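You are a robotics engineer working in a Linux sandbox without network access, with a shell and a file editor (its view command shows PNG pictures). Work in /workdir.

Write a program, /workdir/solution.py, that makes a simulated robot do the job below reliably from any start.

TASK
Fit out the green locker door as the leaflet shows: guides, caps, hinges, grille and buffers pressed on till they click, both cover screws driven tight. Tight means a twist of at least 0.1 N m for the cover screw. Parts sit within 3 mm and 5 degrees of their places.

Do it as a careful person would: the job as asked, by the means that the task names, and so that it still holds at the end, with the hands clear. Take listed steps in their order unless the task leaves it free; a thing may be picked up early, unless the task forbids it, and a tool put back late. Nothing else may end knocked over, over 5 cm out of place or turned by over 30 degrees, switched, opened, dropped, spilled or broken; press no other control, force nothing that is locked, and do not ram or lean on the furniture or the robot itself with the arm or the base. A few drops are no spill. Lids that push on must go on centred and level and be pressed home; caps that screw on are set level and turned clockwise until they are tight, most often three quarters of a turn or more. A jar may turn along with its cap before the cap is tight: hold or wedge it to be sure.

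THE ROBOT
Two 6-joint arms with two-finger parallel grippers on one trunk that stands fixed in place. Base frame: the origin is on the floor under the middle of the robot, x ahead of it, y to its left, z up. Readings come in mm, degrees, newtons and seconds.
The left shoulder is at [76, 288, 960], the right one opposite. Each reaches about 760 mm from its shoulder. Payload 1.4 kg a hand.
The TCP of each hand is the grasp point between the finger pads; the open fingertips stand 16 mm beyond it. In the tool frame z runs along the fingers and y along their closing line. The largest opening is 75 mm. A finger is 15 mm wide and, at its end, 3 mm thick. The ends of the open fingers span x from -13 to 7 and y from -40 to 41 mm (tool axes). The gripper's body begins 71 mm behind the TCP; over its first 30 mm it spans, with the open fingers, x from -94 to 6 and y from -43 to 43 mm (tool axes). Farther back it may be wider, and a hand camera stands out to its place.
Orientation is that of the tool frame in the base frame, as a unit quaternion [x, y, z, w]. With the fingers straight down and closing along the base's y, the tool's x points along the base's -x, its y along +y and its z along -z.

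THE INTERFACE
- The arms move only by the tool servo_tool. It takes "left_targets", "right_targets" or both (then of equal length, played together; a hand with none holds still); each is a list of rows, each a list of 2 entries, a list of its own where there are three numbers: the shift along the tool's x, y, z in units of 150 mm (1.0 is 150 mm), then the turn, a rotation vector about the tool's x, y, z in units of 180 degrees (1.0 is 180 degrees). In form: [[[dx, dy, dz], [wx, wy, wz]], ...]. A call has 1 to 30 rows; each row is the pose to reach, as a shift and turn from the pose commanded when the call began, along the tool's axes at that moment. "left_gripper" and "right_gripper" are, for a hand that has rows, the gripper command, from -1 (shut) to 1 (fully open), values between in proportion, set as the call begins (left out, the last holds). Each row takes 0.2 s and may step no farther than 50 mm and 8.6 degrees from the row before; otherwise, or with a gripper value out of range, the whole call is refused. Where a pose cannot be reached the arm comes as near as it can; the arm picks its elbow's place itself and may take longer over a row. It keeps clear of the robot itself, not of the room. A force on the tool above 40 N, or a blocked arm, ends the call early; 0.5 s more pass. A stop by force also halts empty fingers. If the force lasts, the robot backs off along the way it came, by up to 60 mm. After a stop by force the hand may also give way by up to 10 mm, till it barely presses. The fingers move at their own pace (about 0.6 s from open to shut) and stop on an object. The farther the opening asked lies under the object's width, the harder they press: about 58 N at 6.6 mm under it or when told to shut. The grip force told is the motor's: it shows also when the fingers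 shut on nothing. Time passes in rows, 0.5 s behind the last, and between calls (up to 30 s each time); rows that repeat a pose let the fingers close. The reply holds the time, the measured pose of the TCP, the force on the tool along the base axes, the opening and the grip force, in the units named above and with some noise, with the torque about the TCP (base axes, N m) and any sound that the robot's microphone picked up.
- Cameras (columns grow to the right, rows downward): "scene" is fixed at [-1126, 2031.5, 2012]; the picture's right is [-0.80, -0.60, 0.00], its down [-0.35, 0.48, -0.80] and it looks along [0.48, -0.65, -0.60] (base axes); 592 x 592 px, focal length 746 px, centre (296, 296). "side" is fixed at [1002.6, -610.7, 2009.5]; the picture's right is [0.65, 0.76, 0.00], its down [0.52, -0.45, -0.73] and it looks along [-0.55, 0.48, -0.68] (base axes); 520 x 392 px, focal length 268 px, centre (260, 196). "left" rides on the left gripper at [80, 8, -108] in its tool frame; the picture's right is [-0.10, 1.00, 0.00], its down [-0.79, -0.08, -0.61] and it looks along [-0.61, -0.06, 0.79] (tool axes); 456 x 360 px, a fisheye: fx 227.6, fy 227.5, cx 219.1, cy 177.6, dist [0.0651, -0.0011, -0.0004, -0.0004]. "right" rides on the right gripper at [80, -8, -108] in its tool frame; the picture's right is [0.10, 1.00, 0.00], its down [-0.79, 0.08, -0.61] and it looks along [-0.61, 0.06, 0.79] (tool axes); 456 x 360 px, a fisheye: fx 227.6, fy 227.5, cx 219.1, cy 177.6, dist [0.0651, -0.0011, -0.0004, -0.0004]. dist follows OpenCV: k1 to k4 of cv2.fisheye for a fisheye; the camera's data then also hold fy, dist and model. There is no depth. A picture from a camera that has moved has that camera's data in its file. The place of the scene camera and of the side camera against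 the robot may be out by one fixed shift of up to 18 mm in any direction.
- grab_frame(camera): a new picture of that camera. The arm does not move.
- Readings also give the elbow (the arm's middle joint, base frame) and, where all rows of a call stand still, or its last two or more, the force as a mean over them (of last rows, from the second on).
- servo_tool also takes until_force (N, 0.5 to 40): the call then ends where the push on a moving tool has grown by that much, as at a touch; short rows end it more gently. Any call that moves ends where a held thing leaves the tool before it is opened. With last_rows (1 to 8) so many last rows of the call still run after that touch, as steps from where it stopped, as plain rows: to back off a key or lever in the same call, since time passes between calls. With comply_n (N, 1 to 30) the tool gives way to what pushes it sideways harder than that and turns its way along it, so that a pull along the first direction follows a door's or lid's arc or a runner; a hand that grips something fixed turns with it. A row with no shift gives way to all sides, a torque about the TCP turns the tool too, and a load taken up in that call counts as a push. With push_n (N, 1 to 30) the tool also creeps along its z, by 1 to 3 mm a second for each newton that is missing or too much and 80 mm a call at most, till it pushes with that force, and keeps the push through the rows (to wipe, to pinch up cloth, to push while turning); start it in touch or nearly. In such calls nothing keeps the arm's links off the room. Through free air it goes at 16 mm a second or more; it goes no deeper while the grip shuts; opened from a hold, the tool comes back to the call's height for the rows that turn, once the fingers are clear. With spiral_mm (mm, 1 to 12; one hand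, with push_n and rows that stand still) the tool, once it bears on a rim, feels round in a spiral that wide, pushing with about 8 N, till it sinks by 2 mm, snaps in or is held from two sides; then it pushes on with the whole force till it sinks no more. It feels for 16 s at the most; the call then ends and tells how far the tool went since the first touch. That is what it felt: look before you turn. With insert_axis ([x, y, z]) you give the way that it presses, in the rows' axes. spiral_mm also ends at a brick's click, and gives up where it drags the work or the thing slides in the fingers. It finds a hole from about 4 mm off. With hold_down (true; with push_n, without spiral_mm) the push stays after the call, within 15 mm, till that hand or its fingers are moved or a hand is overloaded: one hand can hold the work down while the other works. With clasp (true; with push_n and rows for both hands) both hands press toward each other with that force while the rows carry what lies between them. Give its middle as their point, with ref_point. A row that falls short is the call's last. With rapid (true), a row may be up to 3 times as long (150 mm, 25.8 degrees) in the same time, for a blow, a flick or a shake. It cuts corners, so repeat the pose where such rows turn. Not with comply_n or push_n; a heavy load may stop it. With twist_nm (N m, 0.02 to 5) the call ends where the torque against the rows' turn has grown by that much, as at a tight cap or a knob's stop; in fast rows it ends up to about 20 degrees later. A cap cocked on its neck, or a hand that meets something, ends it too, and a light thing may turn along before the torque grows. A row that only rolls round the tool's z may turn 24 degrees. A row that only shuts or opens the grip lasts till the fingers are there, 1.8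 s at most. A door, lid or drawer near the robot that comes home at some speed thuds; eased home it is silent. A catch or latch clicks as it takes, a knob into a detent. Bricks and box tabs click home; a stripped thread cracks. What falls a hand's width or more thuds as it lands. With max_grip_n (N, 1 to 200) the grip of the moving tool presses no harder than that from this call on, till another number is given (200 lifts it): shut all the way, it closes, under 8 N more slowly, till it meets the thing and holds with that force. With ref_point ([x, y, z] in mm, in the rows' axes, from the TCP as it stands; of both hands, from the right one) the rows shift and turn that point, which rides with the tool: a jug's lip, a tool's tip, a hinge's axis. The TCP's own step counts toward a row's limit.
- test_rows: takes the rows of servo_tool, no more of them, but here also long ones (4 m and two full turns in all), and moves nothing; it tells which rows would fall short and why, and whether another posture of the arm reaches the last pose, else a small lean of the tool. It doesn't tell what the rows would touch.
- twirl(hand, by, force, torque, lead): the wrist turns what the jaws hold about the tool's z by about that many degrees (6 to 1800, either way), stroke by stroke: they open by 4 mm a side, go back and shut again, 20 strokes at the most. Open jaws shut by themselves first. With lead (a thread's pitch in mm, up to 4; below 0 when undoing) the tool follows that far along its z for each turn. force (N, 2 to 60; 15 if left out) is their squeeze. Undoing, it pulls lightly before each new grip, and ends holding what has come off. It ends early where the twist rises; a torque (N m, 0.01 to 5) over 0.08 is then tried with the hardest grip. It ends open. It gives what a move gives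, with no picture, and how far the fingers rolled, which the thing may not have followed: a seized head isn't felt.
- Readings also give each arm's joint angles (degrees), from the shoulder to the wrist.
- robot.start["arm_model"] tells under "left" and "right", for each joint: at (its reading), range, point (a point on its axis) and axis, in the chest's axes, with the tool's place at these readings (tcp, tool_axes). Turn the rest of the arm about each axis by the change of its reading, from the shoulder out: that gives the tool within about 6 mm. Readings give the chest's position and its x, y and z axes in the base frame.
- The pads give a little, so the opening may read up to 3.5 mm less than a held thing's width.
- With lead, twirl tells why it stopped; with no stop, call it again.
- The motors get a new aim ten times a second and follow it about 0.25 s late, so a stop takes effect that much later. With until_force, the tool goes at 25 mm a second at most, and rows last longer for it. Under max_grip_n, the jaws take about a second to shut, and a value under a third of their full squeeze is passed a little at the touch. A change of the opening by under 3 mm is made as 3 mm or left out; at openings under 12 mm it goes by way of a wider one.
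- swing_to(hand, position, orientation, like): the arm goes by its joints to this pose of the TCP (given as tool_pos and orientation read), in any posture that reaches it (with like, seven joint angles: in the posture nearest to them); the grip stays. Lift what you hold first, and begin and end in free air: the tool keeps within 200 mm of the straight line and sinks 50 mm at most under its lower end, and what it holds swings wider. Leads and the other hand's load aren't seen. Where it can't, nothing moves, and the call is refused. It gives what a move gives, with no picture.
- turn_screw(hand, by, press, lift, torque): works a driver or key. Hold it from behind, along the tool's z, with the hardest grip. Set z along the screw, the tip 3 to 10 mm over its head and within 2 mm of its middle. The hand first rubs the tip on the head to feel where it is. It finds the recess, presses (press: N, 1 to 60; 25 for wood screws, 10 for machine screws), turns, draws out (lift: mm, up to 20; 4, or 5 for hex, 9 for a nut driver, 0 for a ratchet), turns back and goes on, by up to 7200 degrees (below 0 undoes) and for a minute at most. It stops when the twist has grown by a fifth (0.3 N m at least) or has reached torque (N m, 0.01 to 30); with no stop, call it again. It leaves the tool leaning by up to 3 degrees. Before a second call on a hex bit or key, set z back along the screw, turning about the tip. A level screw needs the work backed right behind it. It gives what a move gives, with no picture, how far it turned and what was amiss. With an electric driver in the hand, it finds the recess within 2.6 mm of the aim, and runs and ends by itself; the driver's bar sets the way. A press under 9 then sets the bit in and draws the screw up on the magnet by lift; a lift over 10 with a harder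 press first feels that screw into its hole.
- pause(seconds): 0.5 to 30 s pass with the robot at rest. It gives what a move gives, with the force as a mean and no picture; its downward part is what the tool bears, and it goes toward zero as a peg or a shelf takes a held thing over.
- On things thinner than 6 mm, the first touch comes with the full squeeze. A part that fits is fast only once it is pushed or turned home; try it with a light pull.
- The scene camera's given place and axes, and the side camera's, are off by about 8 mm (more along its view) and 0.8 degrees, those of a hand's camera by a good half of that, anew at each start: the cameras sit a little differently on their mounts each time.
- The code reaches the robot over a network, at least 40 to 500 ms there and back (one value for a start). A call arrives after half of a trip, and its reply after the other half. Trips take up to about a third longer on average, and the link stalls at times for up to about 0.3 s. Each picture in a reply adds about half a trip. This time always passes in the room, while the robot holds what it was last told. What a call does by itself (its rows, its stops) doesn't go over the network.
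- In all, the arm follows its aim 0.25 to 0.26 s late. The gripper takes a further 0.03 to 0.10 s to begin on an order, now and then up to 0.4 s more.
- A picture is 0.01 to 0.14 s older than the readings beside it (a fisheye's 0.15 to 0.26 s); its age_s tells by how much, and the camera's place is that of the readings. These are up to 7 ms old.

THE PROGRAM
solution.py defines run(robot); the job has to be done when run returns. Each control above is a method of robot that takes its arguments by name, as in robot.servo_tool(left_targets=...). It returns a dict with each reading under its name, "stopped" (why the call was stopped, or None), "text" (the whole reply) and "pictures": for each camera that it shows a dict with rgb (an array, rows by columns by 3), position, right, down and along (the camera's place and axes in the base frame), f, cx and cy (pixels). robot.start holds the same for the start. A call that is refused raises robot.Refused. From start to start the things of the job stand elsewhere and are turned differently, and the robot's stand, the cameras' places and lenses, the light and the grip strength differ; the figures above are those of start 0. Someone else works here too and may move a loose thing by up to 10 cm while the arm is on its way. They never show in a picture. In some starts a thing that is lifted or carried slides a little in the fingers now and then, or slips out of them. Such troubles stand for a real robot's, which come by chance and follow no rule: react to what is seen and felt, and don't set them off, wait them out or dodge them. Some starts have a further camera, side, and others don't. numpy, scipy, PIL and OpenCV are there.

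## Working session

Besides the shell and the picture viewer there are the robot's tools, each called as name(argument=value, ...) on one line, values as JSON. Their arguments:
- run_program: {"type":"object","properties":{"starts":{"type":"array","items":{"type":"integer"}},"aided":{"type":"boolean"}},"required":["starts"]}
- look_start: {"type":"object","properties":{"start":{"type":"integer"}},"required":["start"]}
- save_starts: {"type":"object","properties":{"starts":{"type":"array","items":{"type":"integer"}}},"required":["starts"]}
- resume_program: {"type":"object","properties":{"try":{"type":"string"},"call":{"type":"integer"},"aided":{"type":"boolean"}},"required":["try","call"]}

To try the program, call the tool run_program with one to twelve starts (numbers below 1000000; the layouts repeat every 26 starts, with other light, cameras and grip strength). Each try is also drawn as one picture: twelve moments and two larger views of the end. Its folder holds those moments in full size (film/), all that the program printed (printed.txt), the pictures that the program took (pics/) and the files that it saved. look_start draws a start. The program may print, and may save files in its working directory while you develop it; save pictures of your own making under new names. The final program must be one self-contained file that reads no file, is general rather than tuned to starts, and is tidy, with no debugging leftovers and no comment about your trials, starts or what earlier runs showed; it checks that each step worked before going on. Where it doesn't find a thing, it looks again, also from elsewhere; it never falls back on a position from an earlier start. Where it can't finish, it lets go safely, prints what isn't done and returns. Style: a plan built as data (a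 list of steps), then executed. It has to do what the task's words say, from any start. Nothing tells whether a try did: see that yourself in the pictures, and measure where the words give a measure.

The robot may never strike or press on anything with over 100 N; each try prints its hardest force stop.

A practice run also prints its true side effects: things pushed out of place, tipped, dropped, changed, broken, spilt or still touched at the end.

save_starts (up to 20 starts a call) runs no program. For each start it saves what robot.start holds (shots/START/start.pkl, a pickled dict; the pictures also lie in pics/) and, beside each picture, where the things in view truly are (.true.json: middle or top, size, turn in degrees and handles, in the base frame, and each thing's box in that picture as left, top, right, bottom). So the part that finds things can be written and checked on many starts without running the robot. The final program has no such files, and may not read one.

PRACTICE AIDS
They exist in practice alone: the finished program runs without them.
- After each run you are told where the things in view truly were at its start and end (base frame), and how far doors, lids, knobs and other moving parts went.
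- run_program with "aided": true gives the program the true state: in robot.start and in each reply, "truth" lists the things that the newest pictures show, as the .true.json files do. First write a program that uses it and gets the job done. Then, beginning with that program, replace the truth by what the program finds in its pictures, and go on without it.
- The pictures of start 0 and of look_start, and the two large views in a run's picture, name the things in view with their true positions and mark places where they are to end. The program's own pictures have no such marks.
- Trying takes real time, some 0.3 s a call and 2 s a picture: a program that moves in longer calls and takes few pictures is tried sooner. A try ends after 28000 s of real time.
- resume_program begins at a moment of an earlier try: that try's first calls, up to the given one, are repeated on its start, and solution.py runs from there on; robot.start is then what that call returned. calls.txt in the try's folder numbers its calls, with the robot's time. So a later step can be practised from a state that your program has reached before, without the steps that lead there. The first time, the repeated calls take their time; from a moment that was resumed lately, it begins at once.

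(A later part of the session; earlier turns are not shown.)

```bash
cd /workdir; sed -n '/^class Drawing/,$p' src/30_vision.py; sed -n '/^class Relief/,$p' src/10_geometry.py; cat dev/ed.py dev/pl.py
```

```text
class Drawing:
    """Bodies, as (model, pose in the camera's frame), ray-cast into a window of a picture."""

    def __init__(self, lens, bodies, window=None, scale=1, fine=1):
        self.lens, self.bodies, self.scale, self.fine = lens, bodies, scale, fine
        size = lens.size // scale
        low, high = (np.zeros(2), size) if window is None else np.asarray(window) / scale
        corner = np.clip(low // TILE, 0, size // TILE - 1).astype(int)
        self.low, self.tiles = corner * TILE, np.clip(np.ceil(high / TILE) - corner, 1, size // TILE - corner).astype(int)
        (u0, v0), (u1, v1) = self.low * fine, (self.low + self.tiles * TILE + 2 * RIM) * fine
        self.rays = lens.table(scale, fine)[:, v0:v1, u0:u1]
        self.nearness = np.full(self.rays.shape[1:], 1e-5, np.float32)
        self.label = np.zeros(self.rays.shape[1:], np.int32)
        owners, groups, self.paints = [[-1]], [[0]], ["void"]
        for index, (model, pose) in enumerate(bodies):
            first = len(self.paints)
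            if self.cast(model, pose, first):
                owners.append(np.full(len(model.paints), index))
                groups.append(model.groups + first)
                self.paints += model.paints
        self.owner, self.group = np.concatenate(owners), np.concatenate(groups)

    def cast(self, model, pose, first):
        pixels = self.lens.project(carry(pose, model.outline))
        samples = ((pixels + 0.5) / self.scale + RIM - self.low) * self.fine
        limit = self.label.shape[::-1]
        lows = np.clip(np.minimum.reduceat(samples, model.starts) - 2 * self.fine, 0, limit).astype(int)
        highs = np.clip(np.maximum.reduceat(samples, model.starts) + 2 * self.fine + 1, 0, limit).astype(int)
        shown = np.flatnonzero((highs > lows).all(1))
        eye = -pose[:3, :3].T @ pose[:3, 3]

        def crossing(piece, rays):
            """Inverse distances at which the rays enter and leave the piece's planes."""
            gaps = piece.reach - piece.normals @ eye
            slopes = (piece.normals @ pose[:3, :3].T / np.where(gaps == 0, 1e-6, gaps)[:, None]).astype(np.float32)
            return slopes[gaps < 0] @ rays, slopes[gaps >= 0] @ rays, gaps < 0

        for index in shown:
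            solid = model.solids[index]
            area = np.s_[lows[index, 1]:highs[index, 1], lows[index, 0]:highs[index, 0]]
            rays = self.rays[(slice(None), *area)].reshape(3, -1)
            enter, leave, front = crossing(solid, rays)
            if not front.any():
                continue
            near, far = enter.min(0), np.maximum(leave.max(0), self.nearness[area].ravel())
            hit = np.flatnonzero(near > far)
            near, far = near[hit], far[hit]
            label = model.labels[id(solid), id(solid)][front][enter[:, hit].argmin(0)]
            bores = [(hole, *crossing(hole, rays[:, hit])) for hole in solid.holes]
            for hole, enter, leave, front in bores + bores[-2::-1]:
                out = leave.max(0)
                inside = np.flatnonzero((near > out) & (near < enter.min(0, initial=np.inf)))
                near[inside] = out[inside]
                label[inside] = model.labels[id(solid), id(hole)][~front][leave[:, inside].argmax(0)]
            keep = near > far
            where = np.divmod(hit[keep], highs[index, 0] - lows[index, 0])
            self.nearness[area][where], self.label[area][where] = near[keep], label[keep] + first
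        return len(shown) > 0

    @property
    def area(self):
        """The pixels of the picture that are drawn."""
        return np.s_[self.low[1]:self.low[1] + self.tiles[1] * TILE, self.low[0]:self.low[0] + self.tiles[0] * TILE]

    def inner(self, samples):
        """An array of samples without its rim."""
        rim = RIM * self.fine
        return samples[rim:rim + self.tiles[1] * TILE * self.fine, rim:rim + self.tiles[0] * TILE * self.fine]

    def by_tile(self, values):
        return values.reshape(self.tiles[1], -1, self.tiles[0], len(values) // self.tiles[1]).mean((1, 3))

    def cut(self, array, chosen, shrink=(0, 0)):
        """The chosen tiles of an array of samples, with their rims."""
        side, step = (TILE + 2 * RIM) * self.fine, TILE * self.fine
        windows = np.lib.stride_tricks.sliding_window_view(array, (side - shrink[0], side - shrink[1]), (0, 1))
        return windows[chosen[0] * step, chosen[1] * step]

    def borders(self, members):
        """Where edges of these bodies run between neighbouring samples, across and down, and how near they are."""
        owner, group = self.owner[self.label], self.group[self.label]
        wanted = np.zeros(len(self.bodies) + 1, bool)
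        wanted[list(members)] = True
        slack = 1 + 4 * self.scale / self.fine / self.lens.focal[0]
        found = []
        for a, b in ((np.s_[:, :-1], np.s_[:, 1:]), (np.s_[:-1], np.s_[1:])):
            first, second = self.nearness[a], self.nearness[b]
            on_top = np.where(owner[a] > owner[b], first * slack > second, first > second * slack)
            mine = (group[a] != group[b]) & wanted[np.where(on_top, owner[a], owner[b])]
            found.append(mine * np.maximum(first, second))
        return found

    def paint(self, image, chosen, blur, loose=0.7):
        """Fit a colour to each face in each chosen tile. Gives what the edge finder and the scores need."""
        labels = self.cut(self.label, chosen)
        count = len(labels)
        present = np.flatnonzero(np.bincount(labels.ravel()))
        rank = np.zeros(present[-1] + 1, int)
        rank[present] = np.arange(len(present))
        keys = rank[labels] + len(present) * np.arange(count)[:, None, None]
        shares = np.bincount(keys.ravel(), minlength=count * len(present)).reshape(count, -1)
        slots = min(SLOTS, (shares > 0).sum(1).max())
        order = np.argsort(-shares, 1)
        slot = np.minimum(np.argsort(order, 1), slots - 1).ravel()[keys]
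        faces = order[:, :slots]
        soften = blur_matrices(self.fine, blur)[0]
        masks = (slot[:, None] == np.arange(slots)[:, None, None]).astype(np.float32)
        cover = (soften @ masks @ soften.T).reshape(count, slots, -1)
        windows = np.lib.stride_tricks.sliding_window_view(image, (TILE, TILE), (0, 1))
        seen = windows[self.low[1] + chosen[0] * TILE, self.low[0] + chosen[1] * TILE].reshape(count, 3, -1).swapaxes(1, 2)
        gram, sums = cover @ cover.swapaxes(1, 2), cover @ seen
        total = np.bincount((faces[:, :, None] * len(present) + faces[:, None]).ravel(), gram.ravel(), len(present) ** 2)
        total = total.reshape(len(present), -1) + 1e-3 * np.eye(len(present))
        for family, pull in ((self.group[present], 0.8), (np.array(self.paints)[present], 0.3)):
            same = family[:, None] == family
            total += pull * (np.eye(len(present)) - same / same.sum(1))
        pooled = np.zeros((len(present), 3))
        np.add.at(pooled, faces, sums)
        typical = np.linalg.solve(total, pooled)
        solver = np.linalg.inv(gram + loose * np.eye(slots)).astype(np.float32)
        colours = solver @ (sums + loose * typical[faces]).astype(np.float32)
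        return slot, present[faces], cover, solver, colours, seen - cover.swapaxes(1, 2) @ colours

    def misfit(self, image, chosen):
        """For each chosen tile, the log of what is left unexplained when every face takes its own colour."""
        return np.log((self.paint(image, chosen, 0.8)[-1] ** 2).mean((1, 2)) + 4)

    def marks(self, image, members, blur=0.75, most=400):
        """Where the edges of these bodies really lie, as points in the frame of the first of them."""
        across, down = self.borders(members)
        rim, step = RIM * self.fine, TILE * self.fine
        near = np.maximum(self.inner(across), self.inner(down))
        rows, cols = np.nonzero(near)
        tile = rows // step * self.tiles[0] + cols // step
        counts = np.bincount(tile, minlength=self.tiles.prod())
        picked = np.flatnonzero(counts >= 3 * self.fine)
        if not len(picked):
            return NO_MARKS
        picked = picked[np.argsort(-counts[picked] * (1 + picked * 0.618 % 1), kind="stable")[:most]]
        chosen = np.divmod(picked, self.tiles[0])
        spots = self.rays[:, rows + rim, cols + rim] / near[rows, cols]
        spots = np.stack([np.bincount(tile, axis, len(counts))[picked] for axis in spots], 1) / counts[picked, None]

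        slot, _, cover, solver, colours, error = self.paint(image, chosen, blur)
        drawn = np.moveaxis(colours[np.arange(len(picked))[:, None, None], slot], -1, 1)
        soften, between = blur_matrices(self.fine, blur)
        slopes = np.stack([soften @ (np.diff(drawn, axis=3) * (self.cut(across, chosen, (0, 1)) > 0)[:, None]) @ between.T,
                           between @ (np.diff(drawn, axis=2) * (self.cut(down, chosen, (1, 0)) > 0)[:, None]) @ soften.T], 1)
        slopes = -self.fine * slopes.reshape(len(picked), 6, -1)
        free = slopes - (slopes @ cover.swapaxes(1, 2)) @ solver @ cover
        slopes, free = slopes.reshape(len(picked), 2, -1), free.reshape(len(picked), 2, -1)
        error = error.swapaxes(1, 2).reshape(len(picked), -1)
        strength, directions = np.linalg.eigh((slopes @ free.swapaxes(1, 2)).astype(float))
        strength = np.maximum(strength, 1e-3)
        directions = directions.swapaxes(1, 2)
        shifts = (directions @ (slopes @ error[..., None]))[..., 0] / strength
        noise = np.maximum((error ** 2).sum(1) - (strength * shifts ** 2).sum(1), 0) / error.shape[1] + 3
        spreads = np.sqrt(8 * noise[:, None] / np.maximum(strength - 0.08 * strength[:, 1:], 1e-3) + 0.15 ** 2)
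        tiles, ways = np.nonzero(spreads < 1.0)
        directions, spots = directions[tiles, ways], spots[tiles]
        distances = (self.lens.project(spots) * directions).sum(1) + self.scale * np.clip(1.2 * shifts[tiles, ways], -2.5, 2.5)
        return Marks(carry(inverse(self.bodies[members[0]][1]), spots), directions, distances, self.scale * spreads[tiles, ways])
class Relief:
    """The heights of some bodies, seen from above, over a level ground."""

    def __init__(self, bodies, low, high, ground, cell=1.0):
        self.low, self.cell = np.array(low, float), cell
        self.heights = np.full(np.ceil((high - self.low) / cell).astype(int) + 1, ground, np.float32)
        for body in bodies:
            self.add(*body)

    def add(self, model, pose):
        for solid in model.solids:
            self.add_solid(solid, pose)

    def add_solid(self, solid, pose):
        spots = (carry(pose, solid.corners)[:, :2] - self.low) / self.cell
        (i0, j0), (i1, j1) = np.clip([spots.min(0), spots.max(0) + 2], 0, self.heights.shape).astype(int)
        xs, ys = self.low[0] + np.arange(i0, i1)[:, None] * self.cell, self.low[1] + np.arange(j0, j1) * self.cell
        top, bottom = np.full((2, i1 - i0, j1 - j0), [[[np.inf]], [[-np.inf]]])
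        for normal, reach in zip(solid.normals @ pose[:3, :3].T, solid.reach):
            level = (reach + normal @ pose[:3, 3] - normal[0] * xs - normal[1] * ys) / (normal[2] or 1e-9)
            top, bottom = (np.minimum(top, level), bottom) if normal[2] >= 0 else (top, np.maximum(bottom, level))
        area = self.heights[i0:i1, j0:j1]
        np.maximum(area, np.where(top > bottom, top, -np.inf), out=area)

    def grown(self, margin):
        """The same with everything wider by a margin."""
        other, size = copy.copy(self), 2 * round(margin / self.cell) + 1
        other.heights = cv2.dilate(self.heights, cv2.getStructuringElement(cv2.MORPH_ELLIPSE, (size, size)))
        return other

    def at(self, points):
        spots = [np.clip((points[..., k] - self.low[k]) / self.cell + 0.5, 0, self.heights.shape[k] - 1).astype(np.int32) for k in (0, 1)]
        return self.heights[spots[0], spots[1]]

    def clearance(self, points):
        """How far each set of points could sink."""
        return (points[..., 2] - self.at(points)).min(-1)
def sub(p,*pairs):
    p='/workdir/src/'+p if not p.startswith('/') else p
    s=open(p).read()
    for a,b in zip(pairs[::2],pairs[1::2]):
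        assert s.count(a)==1,(p,s.count(a),a)
        s=s.replace(a,b)
    open(p,'w').write(s)
def between(p,a,b,new):
    p='/workdir/src/'+p
    s=open(p).read();i=s.index(a);j=s.index(b,i) if b else len(s)
    open(p,'w').write(s[:i]+new+s[j:])
from sv import *
import sys,time
def desc(arms,R,hold,tool): return dbg.describe(R,hold,tool)
for s in sys.argv[1:]:
    A,V,T=load(s);P=[Part(KINDS[n],p) for n,p,_,_ in pickle.load(open(f'/tmp/fp{s}.pkl','rb'))]
    E=[Evidence(v,FURNITURE) for v in V if not setattr(v.arm,'cast',np.array([0,-.06,4.8],np.float32))];P.append(find_leaflet(E));del E
    print('==',s,inverse(A[0].base)[:3,3].round());legs=0
    for st in PLAN[1:]:
        if st.action!='fit': continue
        t=time.time();best=None
        for p in [p for p in P if p.kind.name==st.name and not p.fitted]:
            R=Routes(p.kind,st.goals(),A,Room([q.body for q in P if q is not p]));b=R.best_pick(p.pose)
            if best is None or b[0]<best[0][0]: best=b,p,R
        if best is None: print(st.name,'absent');continue
        (c,hold,tool),p,R=best;out=[]
        for k in range(6):
            if np.isinf(c): out.append('NO ROUTE seat%.1f at %s'%(R.ends.costs.min(initial=99),p.centre.round()));t1=time.time();g=rough_grips(p,A,R.room);out.append('rough %.0fs '%(time.time()-t1)+(' '.join('%.1f p%d r%d gap%d'%(c,np.degrees(np.arcsin(-T[2,0])),np.degrees(np.arcsin(T[2,1])),gap) for c,a,T,gap in g[:1])));break
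            out.append(desc(A,R,hold,tool));pose,goal=R.best_place(hold);legs+=1
            out[-1]+='>%d'%np.degrees(np.arctan2(-(pose@R.grips.poses[hold%len(R.grips.poses)])[2,0],-(pose@R.grips.poses[hold%len(R.grips.poses)])[2,2]))
            if goal is not None: out[-1]+=' goal%d'%goal;break
            out[-1]+=' @%d,%d'%tuple(pose[:2,3]);_,hold,tool=R.best_pick(rested(p.kind,pose));c=c if np.isfinite(_) else _
        print('%-11s %.1f %.0fs'%(st.name,c,time.time()-t),' | '.join(out),flush=True)
        p.pose,p.fitted=st.seat,True
    print('legs',legs)
```

```bash
cd /workdir; wc -l src/*.py; cat src/10_geometry.py src/20_models.py
```

```text
   257 src/10_geometry.py
   116 src/20_models.py
    90 src/25_kinds.py
   229 src/30_vision.py
    68 src/40_kinematics.py
   215 src/50_arm.py
   155 src/60_bench.py
   358 src/64_finding.py
   331 src/66_routes.py
   218 src/70_survey.py
   158 src/74_handling.py
   262 src/76_fitting.py
    65 src/80_plan.py
     2 src/99_debug.py
  2524 total
import contextlib
import copy
import functools
import itertools
from dataclasses import dataclass
from typing import NamedTuple

import cv2
import numpy as np
from scipy.linalg import block_diag
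from scipy.ndimage import map_coordinates
from scipy.sparse.csgraph import connected_components
from scipy.spatial import ConvexHull
from scipy.spatial.transform import Rotation

HANDS = ("left", "right")
SIDE = {"left": 1, "right": -1}
X, Y, Z = np.eye(3)


# ---------------------------------------------------------------- geometry

def first(items):
    return items[0]


def unit(v):
    v = np.asarray(v, float)
    return v / (np.linalg.norm(v, axis=-1, keepdims=True) + 1e-12)


def rot(vector):
    """Rotation matrix of a rotation vector in degrees."""
    return cv2.Rodrigues(np.radians(np.asarray(vector, float)))[0]


def rotvec(matrix):
    """Rotation vector in degrees of a rotation matrix or pose."""
    m = np.asarray(matrix)[:3, :3]
    skew = np.array([m[2, 1] - m[1, 2], m[0, 2] - m[2, 0], m[1, 0] - m[0, 1]]) / 2
    sine, cosine = np.linalg.norm(skew), (np.trace(m) - 1) / 2
    if cosine > -0.99:
        return unit(skew) * np.degrees(np.arctan2(sine, cosine))
    axis = np.linalg.eigh(m + m.T)[1][:, 2]
    return axis * (1 if axis @ skew >= 0 else -1) * np.degrees(np.arctan2(sine, cosine))


def frame(place=(0, 0, 0), turn=(0, 0, 0)):
    """Pose from a position and a rotation (a vector in degrees, or a matrix)."""
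    pose = np.eye(4)
    pose[:3, :3] = turn if np.ndim(turn) == 2 else rot(turn)
    pose[:3, 3] = place
    return pose


def squared(pose):
    """The nearest pose with exactly square axes."""
    left, _, right = np.linalg.svd(pose[:3, :3].astype(float))
    return frame(pose[:3, 3], left @ right)


def inverse(pose):
    return frame(-pose[:3, :3].T @ pose[:3, 3], pose[:3, :3].T)


def carry(pose, points):
    """The points moved by a pose, or by each of many."""
    if pose.ndim > 2:
        return points @ pose[..., :3, :3].swapaxes(-1, -2) + pose[..., None, :3, 3]
    return np.asarray(points, float) @ pose[:3, :3].T + pose[:3, 3]


def shifted(pose, shift):
    return frame(pose[:3, 3] + shift, pose[:3, :3])


def nudged(pose, step, about=None):
    """The pose shifted by step[:3] and turned by step[3:] about a point, in the outer axes."""
    about = pose[:3, 3] if about is None else about
    turn = rot(step[3:6])
    return frame(turn @ (pose[:3, 3] - about) + about + step[:3], turn @ pose[:3, :3])


def offset(pose, origin):
    """The step that nudges origin into pose."""
    return np.r_[pose[:3, 3] - origin[:3, 3], rotvec(pose[:3, :3] @ origin[:3, :3].T)]


def blend(a, b, share):
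    return nudged(a, offset(b, a) * share)


def lever(arm, axes=np.eye(3)):
    """How a step along and about these axes nudges a pose that lies at the end of this arm."""
    return np.block([[axes, np.radians(np.cross(axes.T, arm)).T], [np.zeros((3, 3)), axes]])


def angle_between(a, b):
    return np.degrees(np.arccos(np.clip(unit(a) @ unit(b), -1, 1)))


def turn_onto(a, b):
    """The smallest rotation that takes direction a to direction b."""
    axis = np.cross(a, b)
    if np.linalg.norm(axis) < 1e-9:
        axis = np.cross(a, X if abs(unit(a)[0]) < 0.9 else Y)
    return rot(unit(axis) * angle_between(a, b))


def least_squares(residuals, prior, start=None, knee=2.0, rounds=6):
    """Robust Gauss-Newton fit with a zero-mean prior (spreads or a covariance). Gives the solution and the data's information."""
    pull = np.linalg.inv(prior) if np.ndim(prior) == 2 else np.diag(np.asarray(prior, float) ** -2)
    x = np.zeros(len(pull)) if start is None else np.array(start, float)
    for turn in range(rounds):
        r = residuals(x)
        if turn % 3 == 0:
            slopes = np.stack([(residuals(x + step) - r) / 0.02 for step in np.eye(len(x)) * 0.02], 1)
        weight = 1 / (1 + (r / (knee * max(1, 3 - turn))) ** 2)
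        information = slopes.T @ (slopes * weight[:, None])
        x -= np.linalg.solve(information + pull, slopes.T @ (weight * r) + pull @ x)
    return x, information


# ---------------------------------------------------------------- solid models

class Solid:
    """A convex solid of one paint, less some convex holes."""

    def __init__(self, points, paint=None, holes=()):
        points = np.asarray(points, float)
        hull = ConvexHull(points)
        self.corners = points[hull.vertices]
        _, first, face = np.unique(np.round(hull.equations, 3) + 0.0, axis=0, return_index=True, return_inverse=True)
        self.normals, self.reach = hull.equations[first, :3], -hull.equations[first, 3]
        self.paint, self.holes = paint, list(holes)
        face = face.ravel()
        self.edges = np.array([points[np.delete(hull.simplices[i], k)]
                               for i, beside in enumerate(hull.neighbors) for k, j in enumerate(beside)
                               if i < j and face[i] != face[j]])

    def edge_points(self, spacing):
        points = [self.corners]
        for a, b in self.edges:
            count = int(np.linalg.norm(b - a) // spacing)
            points.append(np.linspace(a, b, count + 2)[1:-1])
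        return np.concatenate(points)

    def distance(self, points):
        """Signed distance of the points from the solid; an underestimate off its edges."""
        return (points @ self.normals.T - self.reach).max(-1)


def box(xs, ys, zs, paint=None, holes=(), bevel=0.0):
    """A box between these bounds; its upright edges may be rounded."""
    xs, ys = sorted(xs), sorted(ys)
    plan = [(xs[i] + (1 - 2 * i) * bevel * a, ys[j] + (1 - 2 * j) * bevel * b)
            for i in (0, 1) for j in (0, 1) for a, b in ((0, 1), (0.134, 0.5), (0.5, 0.134), (1, 0))]
    return Solid([(x, y, z) for x, y in set(plan) for z in zs], paint, holes)


def peg(centre, profile, paint=None, holes=(), axis=2, sides=16):
    """A turned solid through the (radius, height) pairs of its profile."""
    angles = (np.arange(sides) + 0.5) * 2 * np.pi / sides
    grow = 2 / (1 + np.cos(np.pi / sides))
    points = np.array([(centre[0] + grow * r * np.cos(a), centre[1] + grow * r * np.sin(a), h)
                       for r, h in profile for a in angles])
    return Solid(np.roll(points, axis + 1, 1), paint, holes)


def rod(centre, radius, heights, paint=None, holes=(), axis=2, sides=16):
    return peg(centre, [(radius, h) for h in heights], paint, holes, axis, sides)


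def span(half):
    return -half, half


class Model:
    """A rigid body of solids, with numbered faces for drawing."""

    def __init__(self, *solids):
        self.solids = solids
        faces, self.paints, self.groups, self.normals, self.labels = {}, [], [], [], {}
        for solid in solids:
            for piece in [solid] + solid.holes:
                sign, paint = 1 if piece is solid else -1, piece.paint or solid.paint
                smooth = connected_components(piece.normals @ piece.normals.T > np.cos(np.radians(33)))[1]
                base, labels = len(self.paints), []
                for normal, reach, patch in zip(sign * piece.normals, sign * piece.reach, smooth):
                    key = (paint, *np.round(normal, 2) + 0.0, round(reach, 1))
                    if key not in faces:
                        faces[key] = len(self.paints)
                        self.paints.append(paint)
                        self.groups.append((base, patch))
                        self.normals.append(normal)
                    labels.append(faces[key])
                self.labels[id(solid), id(piece)] = np.array(labels)
        self.groups = np.unique(self.groups, axis=0, return_inverse=True)[1].ravel()
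        self.normals = np.array(self.normals)
        outlines = [solid.edge_points(30) for solid in solids]
        self.outline = np.concatenate(outlines)
        self.starts = np.cumsum([0] + [len(points) for points in outlines[:-1]])
        self.corners = np.concatenate([solid.corners for solid in solids])
        self.low, self.high = self.corners.min(0), self.corners.max(0)
        self.middle, self.radius = (self.low + self.high) / 2, np.linalg.norm(self.high - self.low) / 2

    def distance(self, points):
        return np.min([solid.distance(points) for solid in self.solids], 0)

    def filling(self, spacing):
        """Points that fill the body, at most this far apart."""
        filled = []
        for solid in self.solids:
            axes = [np.linspace(a + 0.2, b - 0.2, int((b - a) / spacing) + 2)
                    for a, b in zip(solid.corners.min(0), solid.corners.max(0))]
            points = np.stack(np.meshgrid(*axes), -1).reshape(-1, 3)
            filled.append(points[np.all([solid.distance(points) < 0] + [hole.distance(points) > 0 for hole in solid.holes], 0)])
        return np.concatenate(filled)


class Relief:
    """The heights of some bodies, seen from above, over a level ground."""

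    def __init__(self, bodies, low, high, ground, cell=1.0):
        self.low, self.cell = np.array(low, float), cell
        self.heights = np.full(np.ceil((high - self.low) / cell).astype(int) + 1, ground, np.float32)
        for body in bodies:
            self.add(*body)

    def add(self, model, pose):
        for solid in model.solids:
            self.add_solid(solid, pose)

    def add_solid(self, solid, pose):
        spots = (carry(pose, solid.corners)[:, :2] - self.low) / self.cell
        (i0, j0), (i1, j1) = np.clip([spots.min(0), spots.max(0) + 2], 0, self.heights.shape).astype(int)
        xs, ys = self.low[0] + np.arange(i0, i1)[:, None] * self.cell, self.low[1] + np.arange(j0, j1) * self.cell
        top, bottom = np.full((2, i1 - i0, j1 - j0), [[[np.inf]], [[-np.inf]]])
        for normal, reach in zip(solid.normals @ pose[:3, :3].T, solid.reach):
            level = (reach + normal @ pose[:3, 3] - normal[0] * xs - normal[1] * ys) / (normal[2] or 1e-9)
            top, bottom = (np.minimum(top, level), bottom) if normal[2] >= 0 else (top, np.maximum(bottom, level))
        area = self.heights[i0:i1, j0:j1]
        np.maximum(area, np.where(top > bottom, top, -np.inf), out=area)

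    def grown(self, margin):
        """The same with everything wider by a margin."""
        other, size = copy.copy(self), 2 * round(margin / self.cell) + 1
        other.heights = cv2.dilate(self.heights, cv2.getStructuringElement(cv2.MORPH_ELLIPSE, (size, size)))
        return other

    def at(self, points):
        spots = [np.clip((points[..., k] - self.low[k]) / self.cell + 0.5, 0, self.heights.shape[k] - 1).astype(np.int32) for k in (0, 1)]
        return self.heights[spots[0], spots[1]]

    def clearance(self, points):
        """How far each set of points could sink."""
        return (points[..., 2] - self.at(points)).min(-1)


# ---------------------------------------------------------------- the kit and the hand
# All measures are in mm. The kit's frame lies on the board under the middle of the door, with x toward
# the hinges and z up. A part's frame lies at its foot and is parallel to the kit's when it is fitted.

BOTH = (1, -1)
TABLE = -12.0
FLOOR = 2.8
LOCK = -55.0


def dot(centre, radius, height):
    return rod(centre, radius, (height - 0.3, height + 1), "black", sides=12)


def stud(centre, radius, height, paint="pin", foot=1.0):
    return peg(centre, [(radius, foot), (radius, height - 1.6), (radius - 1, height)], paint, sides=12)


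def collar(x, y, length, width):
    inside = box((x - length + 1.9, x + length - 1.9), (y - width + 1.9, y + width - 1.9), (FLOOR, 12))
    return box((x - length, x + length), (y - width, y + width), (1, 7.6), "green", [inside])


def door_side(s):
    notch = box((LOCK - 15 * s - 7, LOCK - 15 * s + 7), (160 * s, 180 * s), (14, 30))
    return [box((109.8 * s, 108.3 * s), span(169.6), (0, 19.5), "green"),
            box(span(109.8), (169.6 * s, 168.1 * s), (0, 19.5), "green", [notch]),
            rod((LOCK, 68 * s), 6, (1, 31.6), "pin"),
            peg((LOCK, 68 * s), [(6, 31.6), (4.8, 34)], "steel", [dot((LOCK, 68 * s), 3, 34)]),
            collar(LOCK - 15 * s, 135 * s, 15.4, 10.4),
            stud((LOCK + 15 * s, 40 * s), 2.5, 15), stud((-92, 103 * s), 3, 13), stud((22, 141.8 * s), 3.1, 17.4),
            stud((75.7, 92 * s), 2.8, 11.4), stud((75.7, 124 * s), 2.8, 11.4)]


def board_side(s):
    return [box((-120, -111), (146 * s, 171 * s), (0, 7.5), "brown"),
            box((-120, -87), (171 * s, 180 * s), (0, 7.5), "brown"),
            box((86, 114), (171 * s, 180 * s), (0, 7.5), "brown"),
            box((5 + 55 * s - 4.3, 5 + 55 * s + 4.3), (334, 406), (0, 12), "brown"),
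            rod((-148.3, -246.5 + 25 * s), 7.7, (0, 11), "brown", [rod((-148.3, -246.5 + 25 * s), 3.2, (1, 30), sides=12)])]


DOOR = Model(box(span(109.8), span(169.6), (0, FLOOR), "green"), collar(76, 0, 20.4, 42.4),
             box((63.6, 88.4), span(33.8), (1, FLOOR + 0.3), "black"), *door_side(1), *door_side(-1))
BOARD = Model(box((-199.7, 140), span(428.5), (TABLE, 0), "wood"), *board_side(1), *board_side(-1),
              box((-82, -48), (208, 242), (0, 6.5), "brown", [rod((-65, 225), 8.5, (0.2, 30))]),
              box((-196, -182), (326, 422), (0, 0.3), "paper"))
TABLE_TOP = Model(box((-235, 330), span(640), (TABLE - 30, TABLE), "table"))

SHAPES = {
    "lock case": Model(box(span(25), span(50), (0, 10), "steel", bevel=3.5, holes=[
        dot((15, 40), 3, 10), dot((-15, -40), 3, 10), rod((0, 0), 8, (-1, 11), "shade"),
        rod((0, 22), 8.2, (-1, 11), "shade"), box(span(4.6), (22, 40.8), (-1, 11), "shade"),
        box(span(20), (-34, -18), (2, 11))])),
    "barrel": Model(rod((0, 0), 7.6, (0, 25.4), "brass"), box(span(4), (0, 18.5), (0, 25.4), "brass"),
                    rod((0, 0), 5.5, (20, 25.7), "steel"), box(span(0.5), span(4), (20, 25.9), "black")),
    "follower": Model(rod((0, 0), 7.5, (0, 10.5), "brass"), box(span(21), span(7), (10.5, 13.5), "brass", bevel=5),
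                      box(span(4), span(4), (13.5, 27.5), "slate"),
                      *[stud((15 * s, 0), 2.5, 24.5, "brass", 13.5) for s in BOTH]),
    "dead bolt": Model(box(span(19), span(7), (0, 8), "slate"), box((-14.7, -1.4), span(5.8), (8, 22.5), "slate")),
    "rod guide": Model(Solid([(a * (13 - c), b * (7.8 - c), z) for a in BOTH for b in BOTH
                              for c, z in ((1.2, 0), (0, 1.2), (0, 25.6))],
                             "white", [box(span(5.6), span(20), (14.6, 40))])),
    "latch rod": Model(rod((0, 0), 7.2, (0, 4), "steel", [rod((0, 0), 2.9, (-1, 6), "shade", sides=12)]),
                       Solid([(s * x, y, z) for s in BOTH for x, y in ((5, 4), (5, 171), (2, 177.6)) for z in (0, 4)],
                             "steel")),
    "lock cover": Model(box(span(28), span(76.5), (0, 33), "green", [
        box(span(26), span(90), (-1, 27)), *[rod((0, 68 * s), 3.7, (20, 40), "shade", sides=12) for s in BOTH]])),
    "cover screw": Model(peg((0, 0), [(2, 0), (3, 1), (3, 14)], "steel", sides=12),
                         peg((0, 0), [(5.5, 14), (5.5, 17), (4.5, 18)], "steel")),
    "grille": Model(box(span(17.8), span(39.8), (0, 16.2), "cream", bevel=1.5, holes=[
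        box((x - 1.35, x + 1.35), span(33.3), (1, 30), "black") for x in (-10.2, -3.4, 3.4, 10.2)])),
    "hinge": Model(box((-10.5, 16), span(26), (0, 2.5), "steel", [dot((0, 16 * s), 3, 2.5) for s in BOTH], bevel=2),
                   box((13.3, 16), span(26), (0, 19.5), "steel"), rod((19.5, 14.5), 6.3, span(26), "steel", axis=1),
                   rod((19.5, 14.5), 3, span(29), "slate", axis=1, sides=12)),
    "stiffener": Model(box(span(20), span(154), (0, 1.8), "steel",
                           [rod((0, 142 * s), 3.5, (-1, 5), "shade", sides=12) for s in BOTH]),
                       box(span(12.8), span(126.5), (1.8, 15.7), "steel",
                           [box(span(11.4), span(200), (2.1, 14.3), "shade")])),
    "push cap": Model(peg((0, 0), [(7.9, 0), (7.9, 15), (5, 18), (1.5, 19.3)], "rubber", [rod((0, 0), 3.4, (-1, 12), "black", sides=12)])),
    "buffer": Model(peg((0, 0), [(6.3, 0), (7, 0.8), (7, 19.2), (4.7, 22)], "red", [rod((0, 0), 3.4, (-1, 12), "black", sides=12)])),
    "screwdriver": Model(peg((0, 0), [(10, -83), (13.5, -78), (13.5, -14), (9, -8)], "amber", axis=0),
                         peg((0, 0), [(9, -8), (12.5, 0), (12.5, 11), (8, 16)], "amber", axis=0),
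                         rod((0, 0), 3, (16, 84), "steel", axis=0, sides=12)),
    "leaflet": Model(Solid([(x, 210 * s, z) for s in BOTH for x, z in ((0, 4), (145, 265), (148, 264), (3, 4))], "print"),
                     box((0, 193), span(210), (0, 4), "print")),
}

TIP = 14.7
FINGER_SECTIONS = [(TIP, -5.5, 0.0, 2.4, 2.4), (-11.2, -29.3, 0.6, 6.9, 4.0), (-29.5, -46.5, 1.8, 14.3, 6.0),
                   (-52.5, -60.0, 3.2, 23.6, 20.0), (-61.8, -60.0, 3.2, 23.6, 23.6)]


def finger(s, rack):
    """A finger at no opening, from its sections (z, back, inside, outside at the front and at the back)."""
    cuts = [[(x, s * y, z) for x, y in ((6.3, inner), (6.3, outer), (back, inner), (back, rear))]
            for z, back, inner, outer, rear in FINGER_SECTIONS]
    solids = [Solid(a + b, "hand") for a, b in itertools.pairwise(cuts)]
    if rack:
        solids += [box((-60, 6.3), (3.2 * s, 23.5 * s), (-67.9, -61.8), "hand"),
                   box((-14, 6.3), (-34.9 * s, 5 * s), (-67.9, -63.2), "hand")]
    return Model(*solids)


def palm(s):
    return Model(box((-88, -4), (-38 * s, 45 * s), (-80, -68.5), "hand"), box((-80, 5), span(25), (-80, -77), "hand"),
                 rod((-44, 0), 27, (-150, -80), "hand"))


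GRIPPERS = {hand: (palm(side), finger(1, side == 1), finger(-1, side == -1)) for hand, side in SIDE.items()}


def gripper_bodies(hand, pose, gap):
    return [(model, pose @ frame((0, s * gap / 2, 0))) for model, s in zip(GRIPPERS[hand], (0, 1, -1))]
```

```bash
cd /workdir; cat src/25_kinds.py src/80_plan.py
```

```text
# ---------------------------------------------------------------- kinds of parts

ROUND = [frame(turn=Z * angle) for angle in range(0, 360, 15)]
HALF_TURN = ROUND[::12]


class Pinch(NamedTuple):
    """A point between the pads, their closing line, the width there, a cost, and where on the pads (x, z, cost) it may lie."""
    centre: tuple
    axis: np.ndarray
    width: float
    cost: float
    pads: tuple = ((0, 2, 0), (0, 7, 0.05), (0, 10.5, 0.15), (0, 13, 0.35), (3.5, 13, 0.55), (-3, 13, 0.55))


class Kind:
    """A kind of part: its shape, its main paint, the turns that leave it as it was, and where it can be pinched."""

    def __init__(self, name, paint, symmetry=ROUND[:1], pinches=()):
        self.name, self.model, self.paint, self.symmetry = name, SHAPES[name], paint, symmetry
        self.pinches = [Pinch(*pinch) for pinch in pinches]
        self.cell = float(np.clip(self.model.radius / 20, 1.5, 4))
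        self.filling = self.model.filling(0.7 * self.cell)
        self.centre, self.bulk, self.tumbles = self.filling.mean(0), ConvexHull(self.model.corners).area, bool(pinches)
        self.skin = np.concatenate([solid.edge_points(8) for solid in self.model.solids])

    def apart(self, a, b):
        """The least step between two poses of such a part, about its centre."""
        steps = [offset(a @ turn @ frame(self.centre), b @ frame(self.centre)) for turn in self.symmetry]
        step = min(steps, key=lambda step: np.linalg.norm(step[3:]))
        if self.symmetry is ROUND:
            step[3:] = rotvec(turn_onto(b[:3, 2], a[:3, 2]))
        return step

    def rests(self):
        """The poses in which it lies still with its centre over the origin, each with the tilt that would tip it."""
        if not self.tumbles:
            return [(frame(-self.centre * (1, 1, 0) - self.model.low[2] * Z), 90)]
        found, corners = [], self.model.corners - self.centre
        for *down, height in np.unique(np.round(ConvexHull(corners).equations, 4), axis=0) * (1, 1, 1, -1):
            pose = frame(height * Z, turn_onto(down, -Z))
            points = carry(pose, corners)
            inset = cv2.pointPolygonTest(cv2.convexHull(points[points[:, 2] < 0.1, :2].astype(np.float32)), (0, 0), True)
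            found.append((pose @ frame(-self.centre), np.degrees(np.arctan2(inset, height))))
        rests = []
        for pose, steadiness in sorted(found, key=lambda rest: -rest[1]):
            if steadiness > -4 and all(angle_between(pose[2, :3], (other @ turn)[2, :3]) > 30
                                      for other, _ in rests for turn in self.symmetry):
                rests.append((pose, steadiness))
        return rests

    def twins(self, pose):
        """The poses in which it would look much the same."""
        poses = [pose]
        for axis in (Z, X, Y):
            other = pose @ nudged(np.eye(4), np.r_[0, 0, 0, 180 * axis], self.model.middle)
            if self.tumbles and all(np.linalg.norm(self.apart(other, each)[3:]) > 10 for each in poses):
                poses.append(other)
        return poses[1:]

    def headings(self, rest, step):
        """The rest turned about the upright in steps of about so many degrees, but for turns that change nothing."""
        same = sum(angle_between(rest[2, :3], (rest @ turn)[2, :3]) < 1 for turn in self.symmetry)
        return [frame(turn=Z * angle) @ rest for angle in np.linspace(0, 360 / same, max(1, round(360 / same / step)), False)]


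KINDS = {kind.name: kind for kind in (
    Kind("lock case", "steel", pinches=[((0, y, 8), X, 50, abs(y) / 60) for y in (0, 18, -18)]),
    Kind("barrel", "brass", pinches=[((0, 0, 19), X, 15.2, 0), ((0, 0, 12), X, 15.2, 0), ((0, 5.4, 19), Y, 26.1, 0.15),
                                     ((0, 0, 12.7), Z, 25.7, 0.2)]),
    Kind("follower", "brass", HALF_TURN, [((0, 0, 23), Y, 8, 0), ((0, 0, 9), Y, 15, 0.1), ((0, 0, 20.5), X, 35, 0.4)]),
    Kind("dead bolt", "slate", pinches=[((-8, 0, 17), Y, 11.6, 0), ((-8, 0, 17), X, 13.3, 0.05), ((0, 0, 6), Y, 14, 0.1),
                                        ((0, 0, 5), X, 38, 0.2), ((-8, 0, 11.2), Z, 22.5, 0.2)]),
    Kind("rod guide", "white", HALF_TURN, [((0, 0, 13), X, 26, 0), ((0, 0, 19), X, 26, 0), ((0, 0, 11), Y, 15.6, 0.1)]),
    Kind("latch rod", "steel", [np.eye(4), frame(4 * Z, 180 * Y)],
         [((0, y, 4.3), X, 10, abs(y - 75) / 150) for y in (35, 50, 85, 100)]),
    Kind("lock cover", "green", HALF_TURN, [((0, y, 25), X, 56, abs(y) / 80) for y in (0, 22, -22)]),
    Kind("cover screw", "steel", ROUND, [((0, 0, 15.7), X, 10.5, 0), ((0, 0, 7), X, 6, 0.3)]),
    Kind("grille", "cream", HALF_TURN, [((0, y, 13.5), X, 35.6, abs(y) / 60) for y in (0, 18, -18)]),
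    Kind("hinge", "steel", pinches=[((19.5, 0, 14.5), Y, 58, 0), ((19.5, 0, 14.5), X, 12.6, 0.3),
                                    ((-2, 0, 1.7), Y, 52, 1.0, [(5.2, 15.2, 0)])]),
    Kind("stiffener", "steel", HALF_TURN, [((0, y, 13), X, 25.6, abs(y) / 80) for y in (0, 25, -25)]),
    Kind("push cap", "rubber", ROUND, [((0, 0, 10.5), X, 15.8, 0), ((0, 0, 9.6), Z, 19.3, 0.3)]),
    Kind("buffer", "red", ROUND, [((0, 0, 11), X, 14, 0), ((0, 0, 15), X, 14, 0.05), ((0, 0, 11), Z, 22, 0.1)]),
    Kind("screwdriver", "amber"),
    Kind("leaflet", "print"),
)}


# ---------------------------------------------------------------- the job

@dataclass(frozen=True)
class Step:
    """A part goes to a place on the door. It is pushed with some force, and may be set down with a lean where the arms are short."""
    name: str
    place: tuple = ()
    heading: float = 0
    push: float = 6
    clicks: bool = False
    lean: float = 0
    on: str | None = None
    action: str = "fit"

    @property
    def seat(self):
        return frame(np.add(self.place, FLOOR * Z), self.heading * Z)

    def goals(self):
        """The poses in which the part may be let go, each with a cost."""
        corners, goals = KINDS[self.name].model.corners, [(self.seat, 0)]
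        for lean, axis in itertools.product(np.arange(4, self.lean + 1, 4), (X, -X, Y, -Y) if self.name == "hinge" else (-Y,)):
            pose = self.seat @ frame(turn=lean * axis)
            goals.append((shifted(pose, (FLOOR - carry(pose, corners)[:, 2].min()) * Z), 0.2 + lean * 0.04))
        return goals


PLAN = [
    Step("far parts", action="gather"),
    Step("lock case", (LOCK, 0, 0)),
    Step("follower", (LOCK, 0, 0)),
    Step("barrel", (LOCK, 22, 0)),
    Step("dead bolt", (LOCK, -26, 2)),
    Step("rod guide", (LOCK - 15, 135, 0), push=22, clicks=True),
    Step("rod guide", (LOCK + 15, -135, 0), push=22, clicks=True),
    Step("latch rod", (LOCK - 15, 0, 14), on="follower"),
    Step("latch rod", (LOCK + 15, 0, 14), heading=180, on="follower"),
    Step("lock cover", (LOCK, 0, 0.6)),
    Step("cover screw", (LOCK, 68, 25.6), push=3),
    Step("cover screw", (LOCK, -68, 25.6), push=3),
    Step("cover screw", (LOCK, 68, 25.6), action="drive"),
    Step("cover screw", (LOCK, -68, 25.6), action="drive"),
    Step("grille", (76, 0, 0), push=25, clicks=True, lean=40),
    Step("hinge", (75.7, 108, 0), push=22, clicks=True, lean=8),
    Step("hinge", (75.7, -108, 0), push=22, clicks=True, lean=8),
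    Step("stiffener", (22, 0, 0), lean=16),
    Step("push cap", (22, 141.8, 2), push=20, clicks=True),
    Step("push cap", (22, -141.8, 2), push=20, clicks=True),
    Step("buffer", (-92, 103, 0), push=20, clicks=True),
    Step("buffer", (-92, -103, 0), push=20, clicks=True),
]


def run(robot):
    fitter, left = Fitter(robot), list(PLAN)
    try:
        fitter.survey()
        while left:
            getattr(fitter, left[0].action)(left[0])
            left.pop(0)
    except Trouble as trouble:
        print(f"Stopped: {trouble}. Not done:", ", ".join(f"{step.action} {step.name}" for step in left))
    fitter.finish()
```

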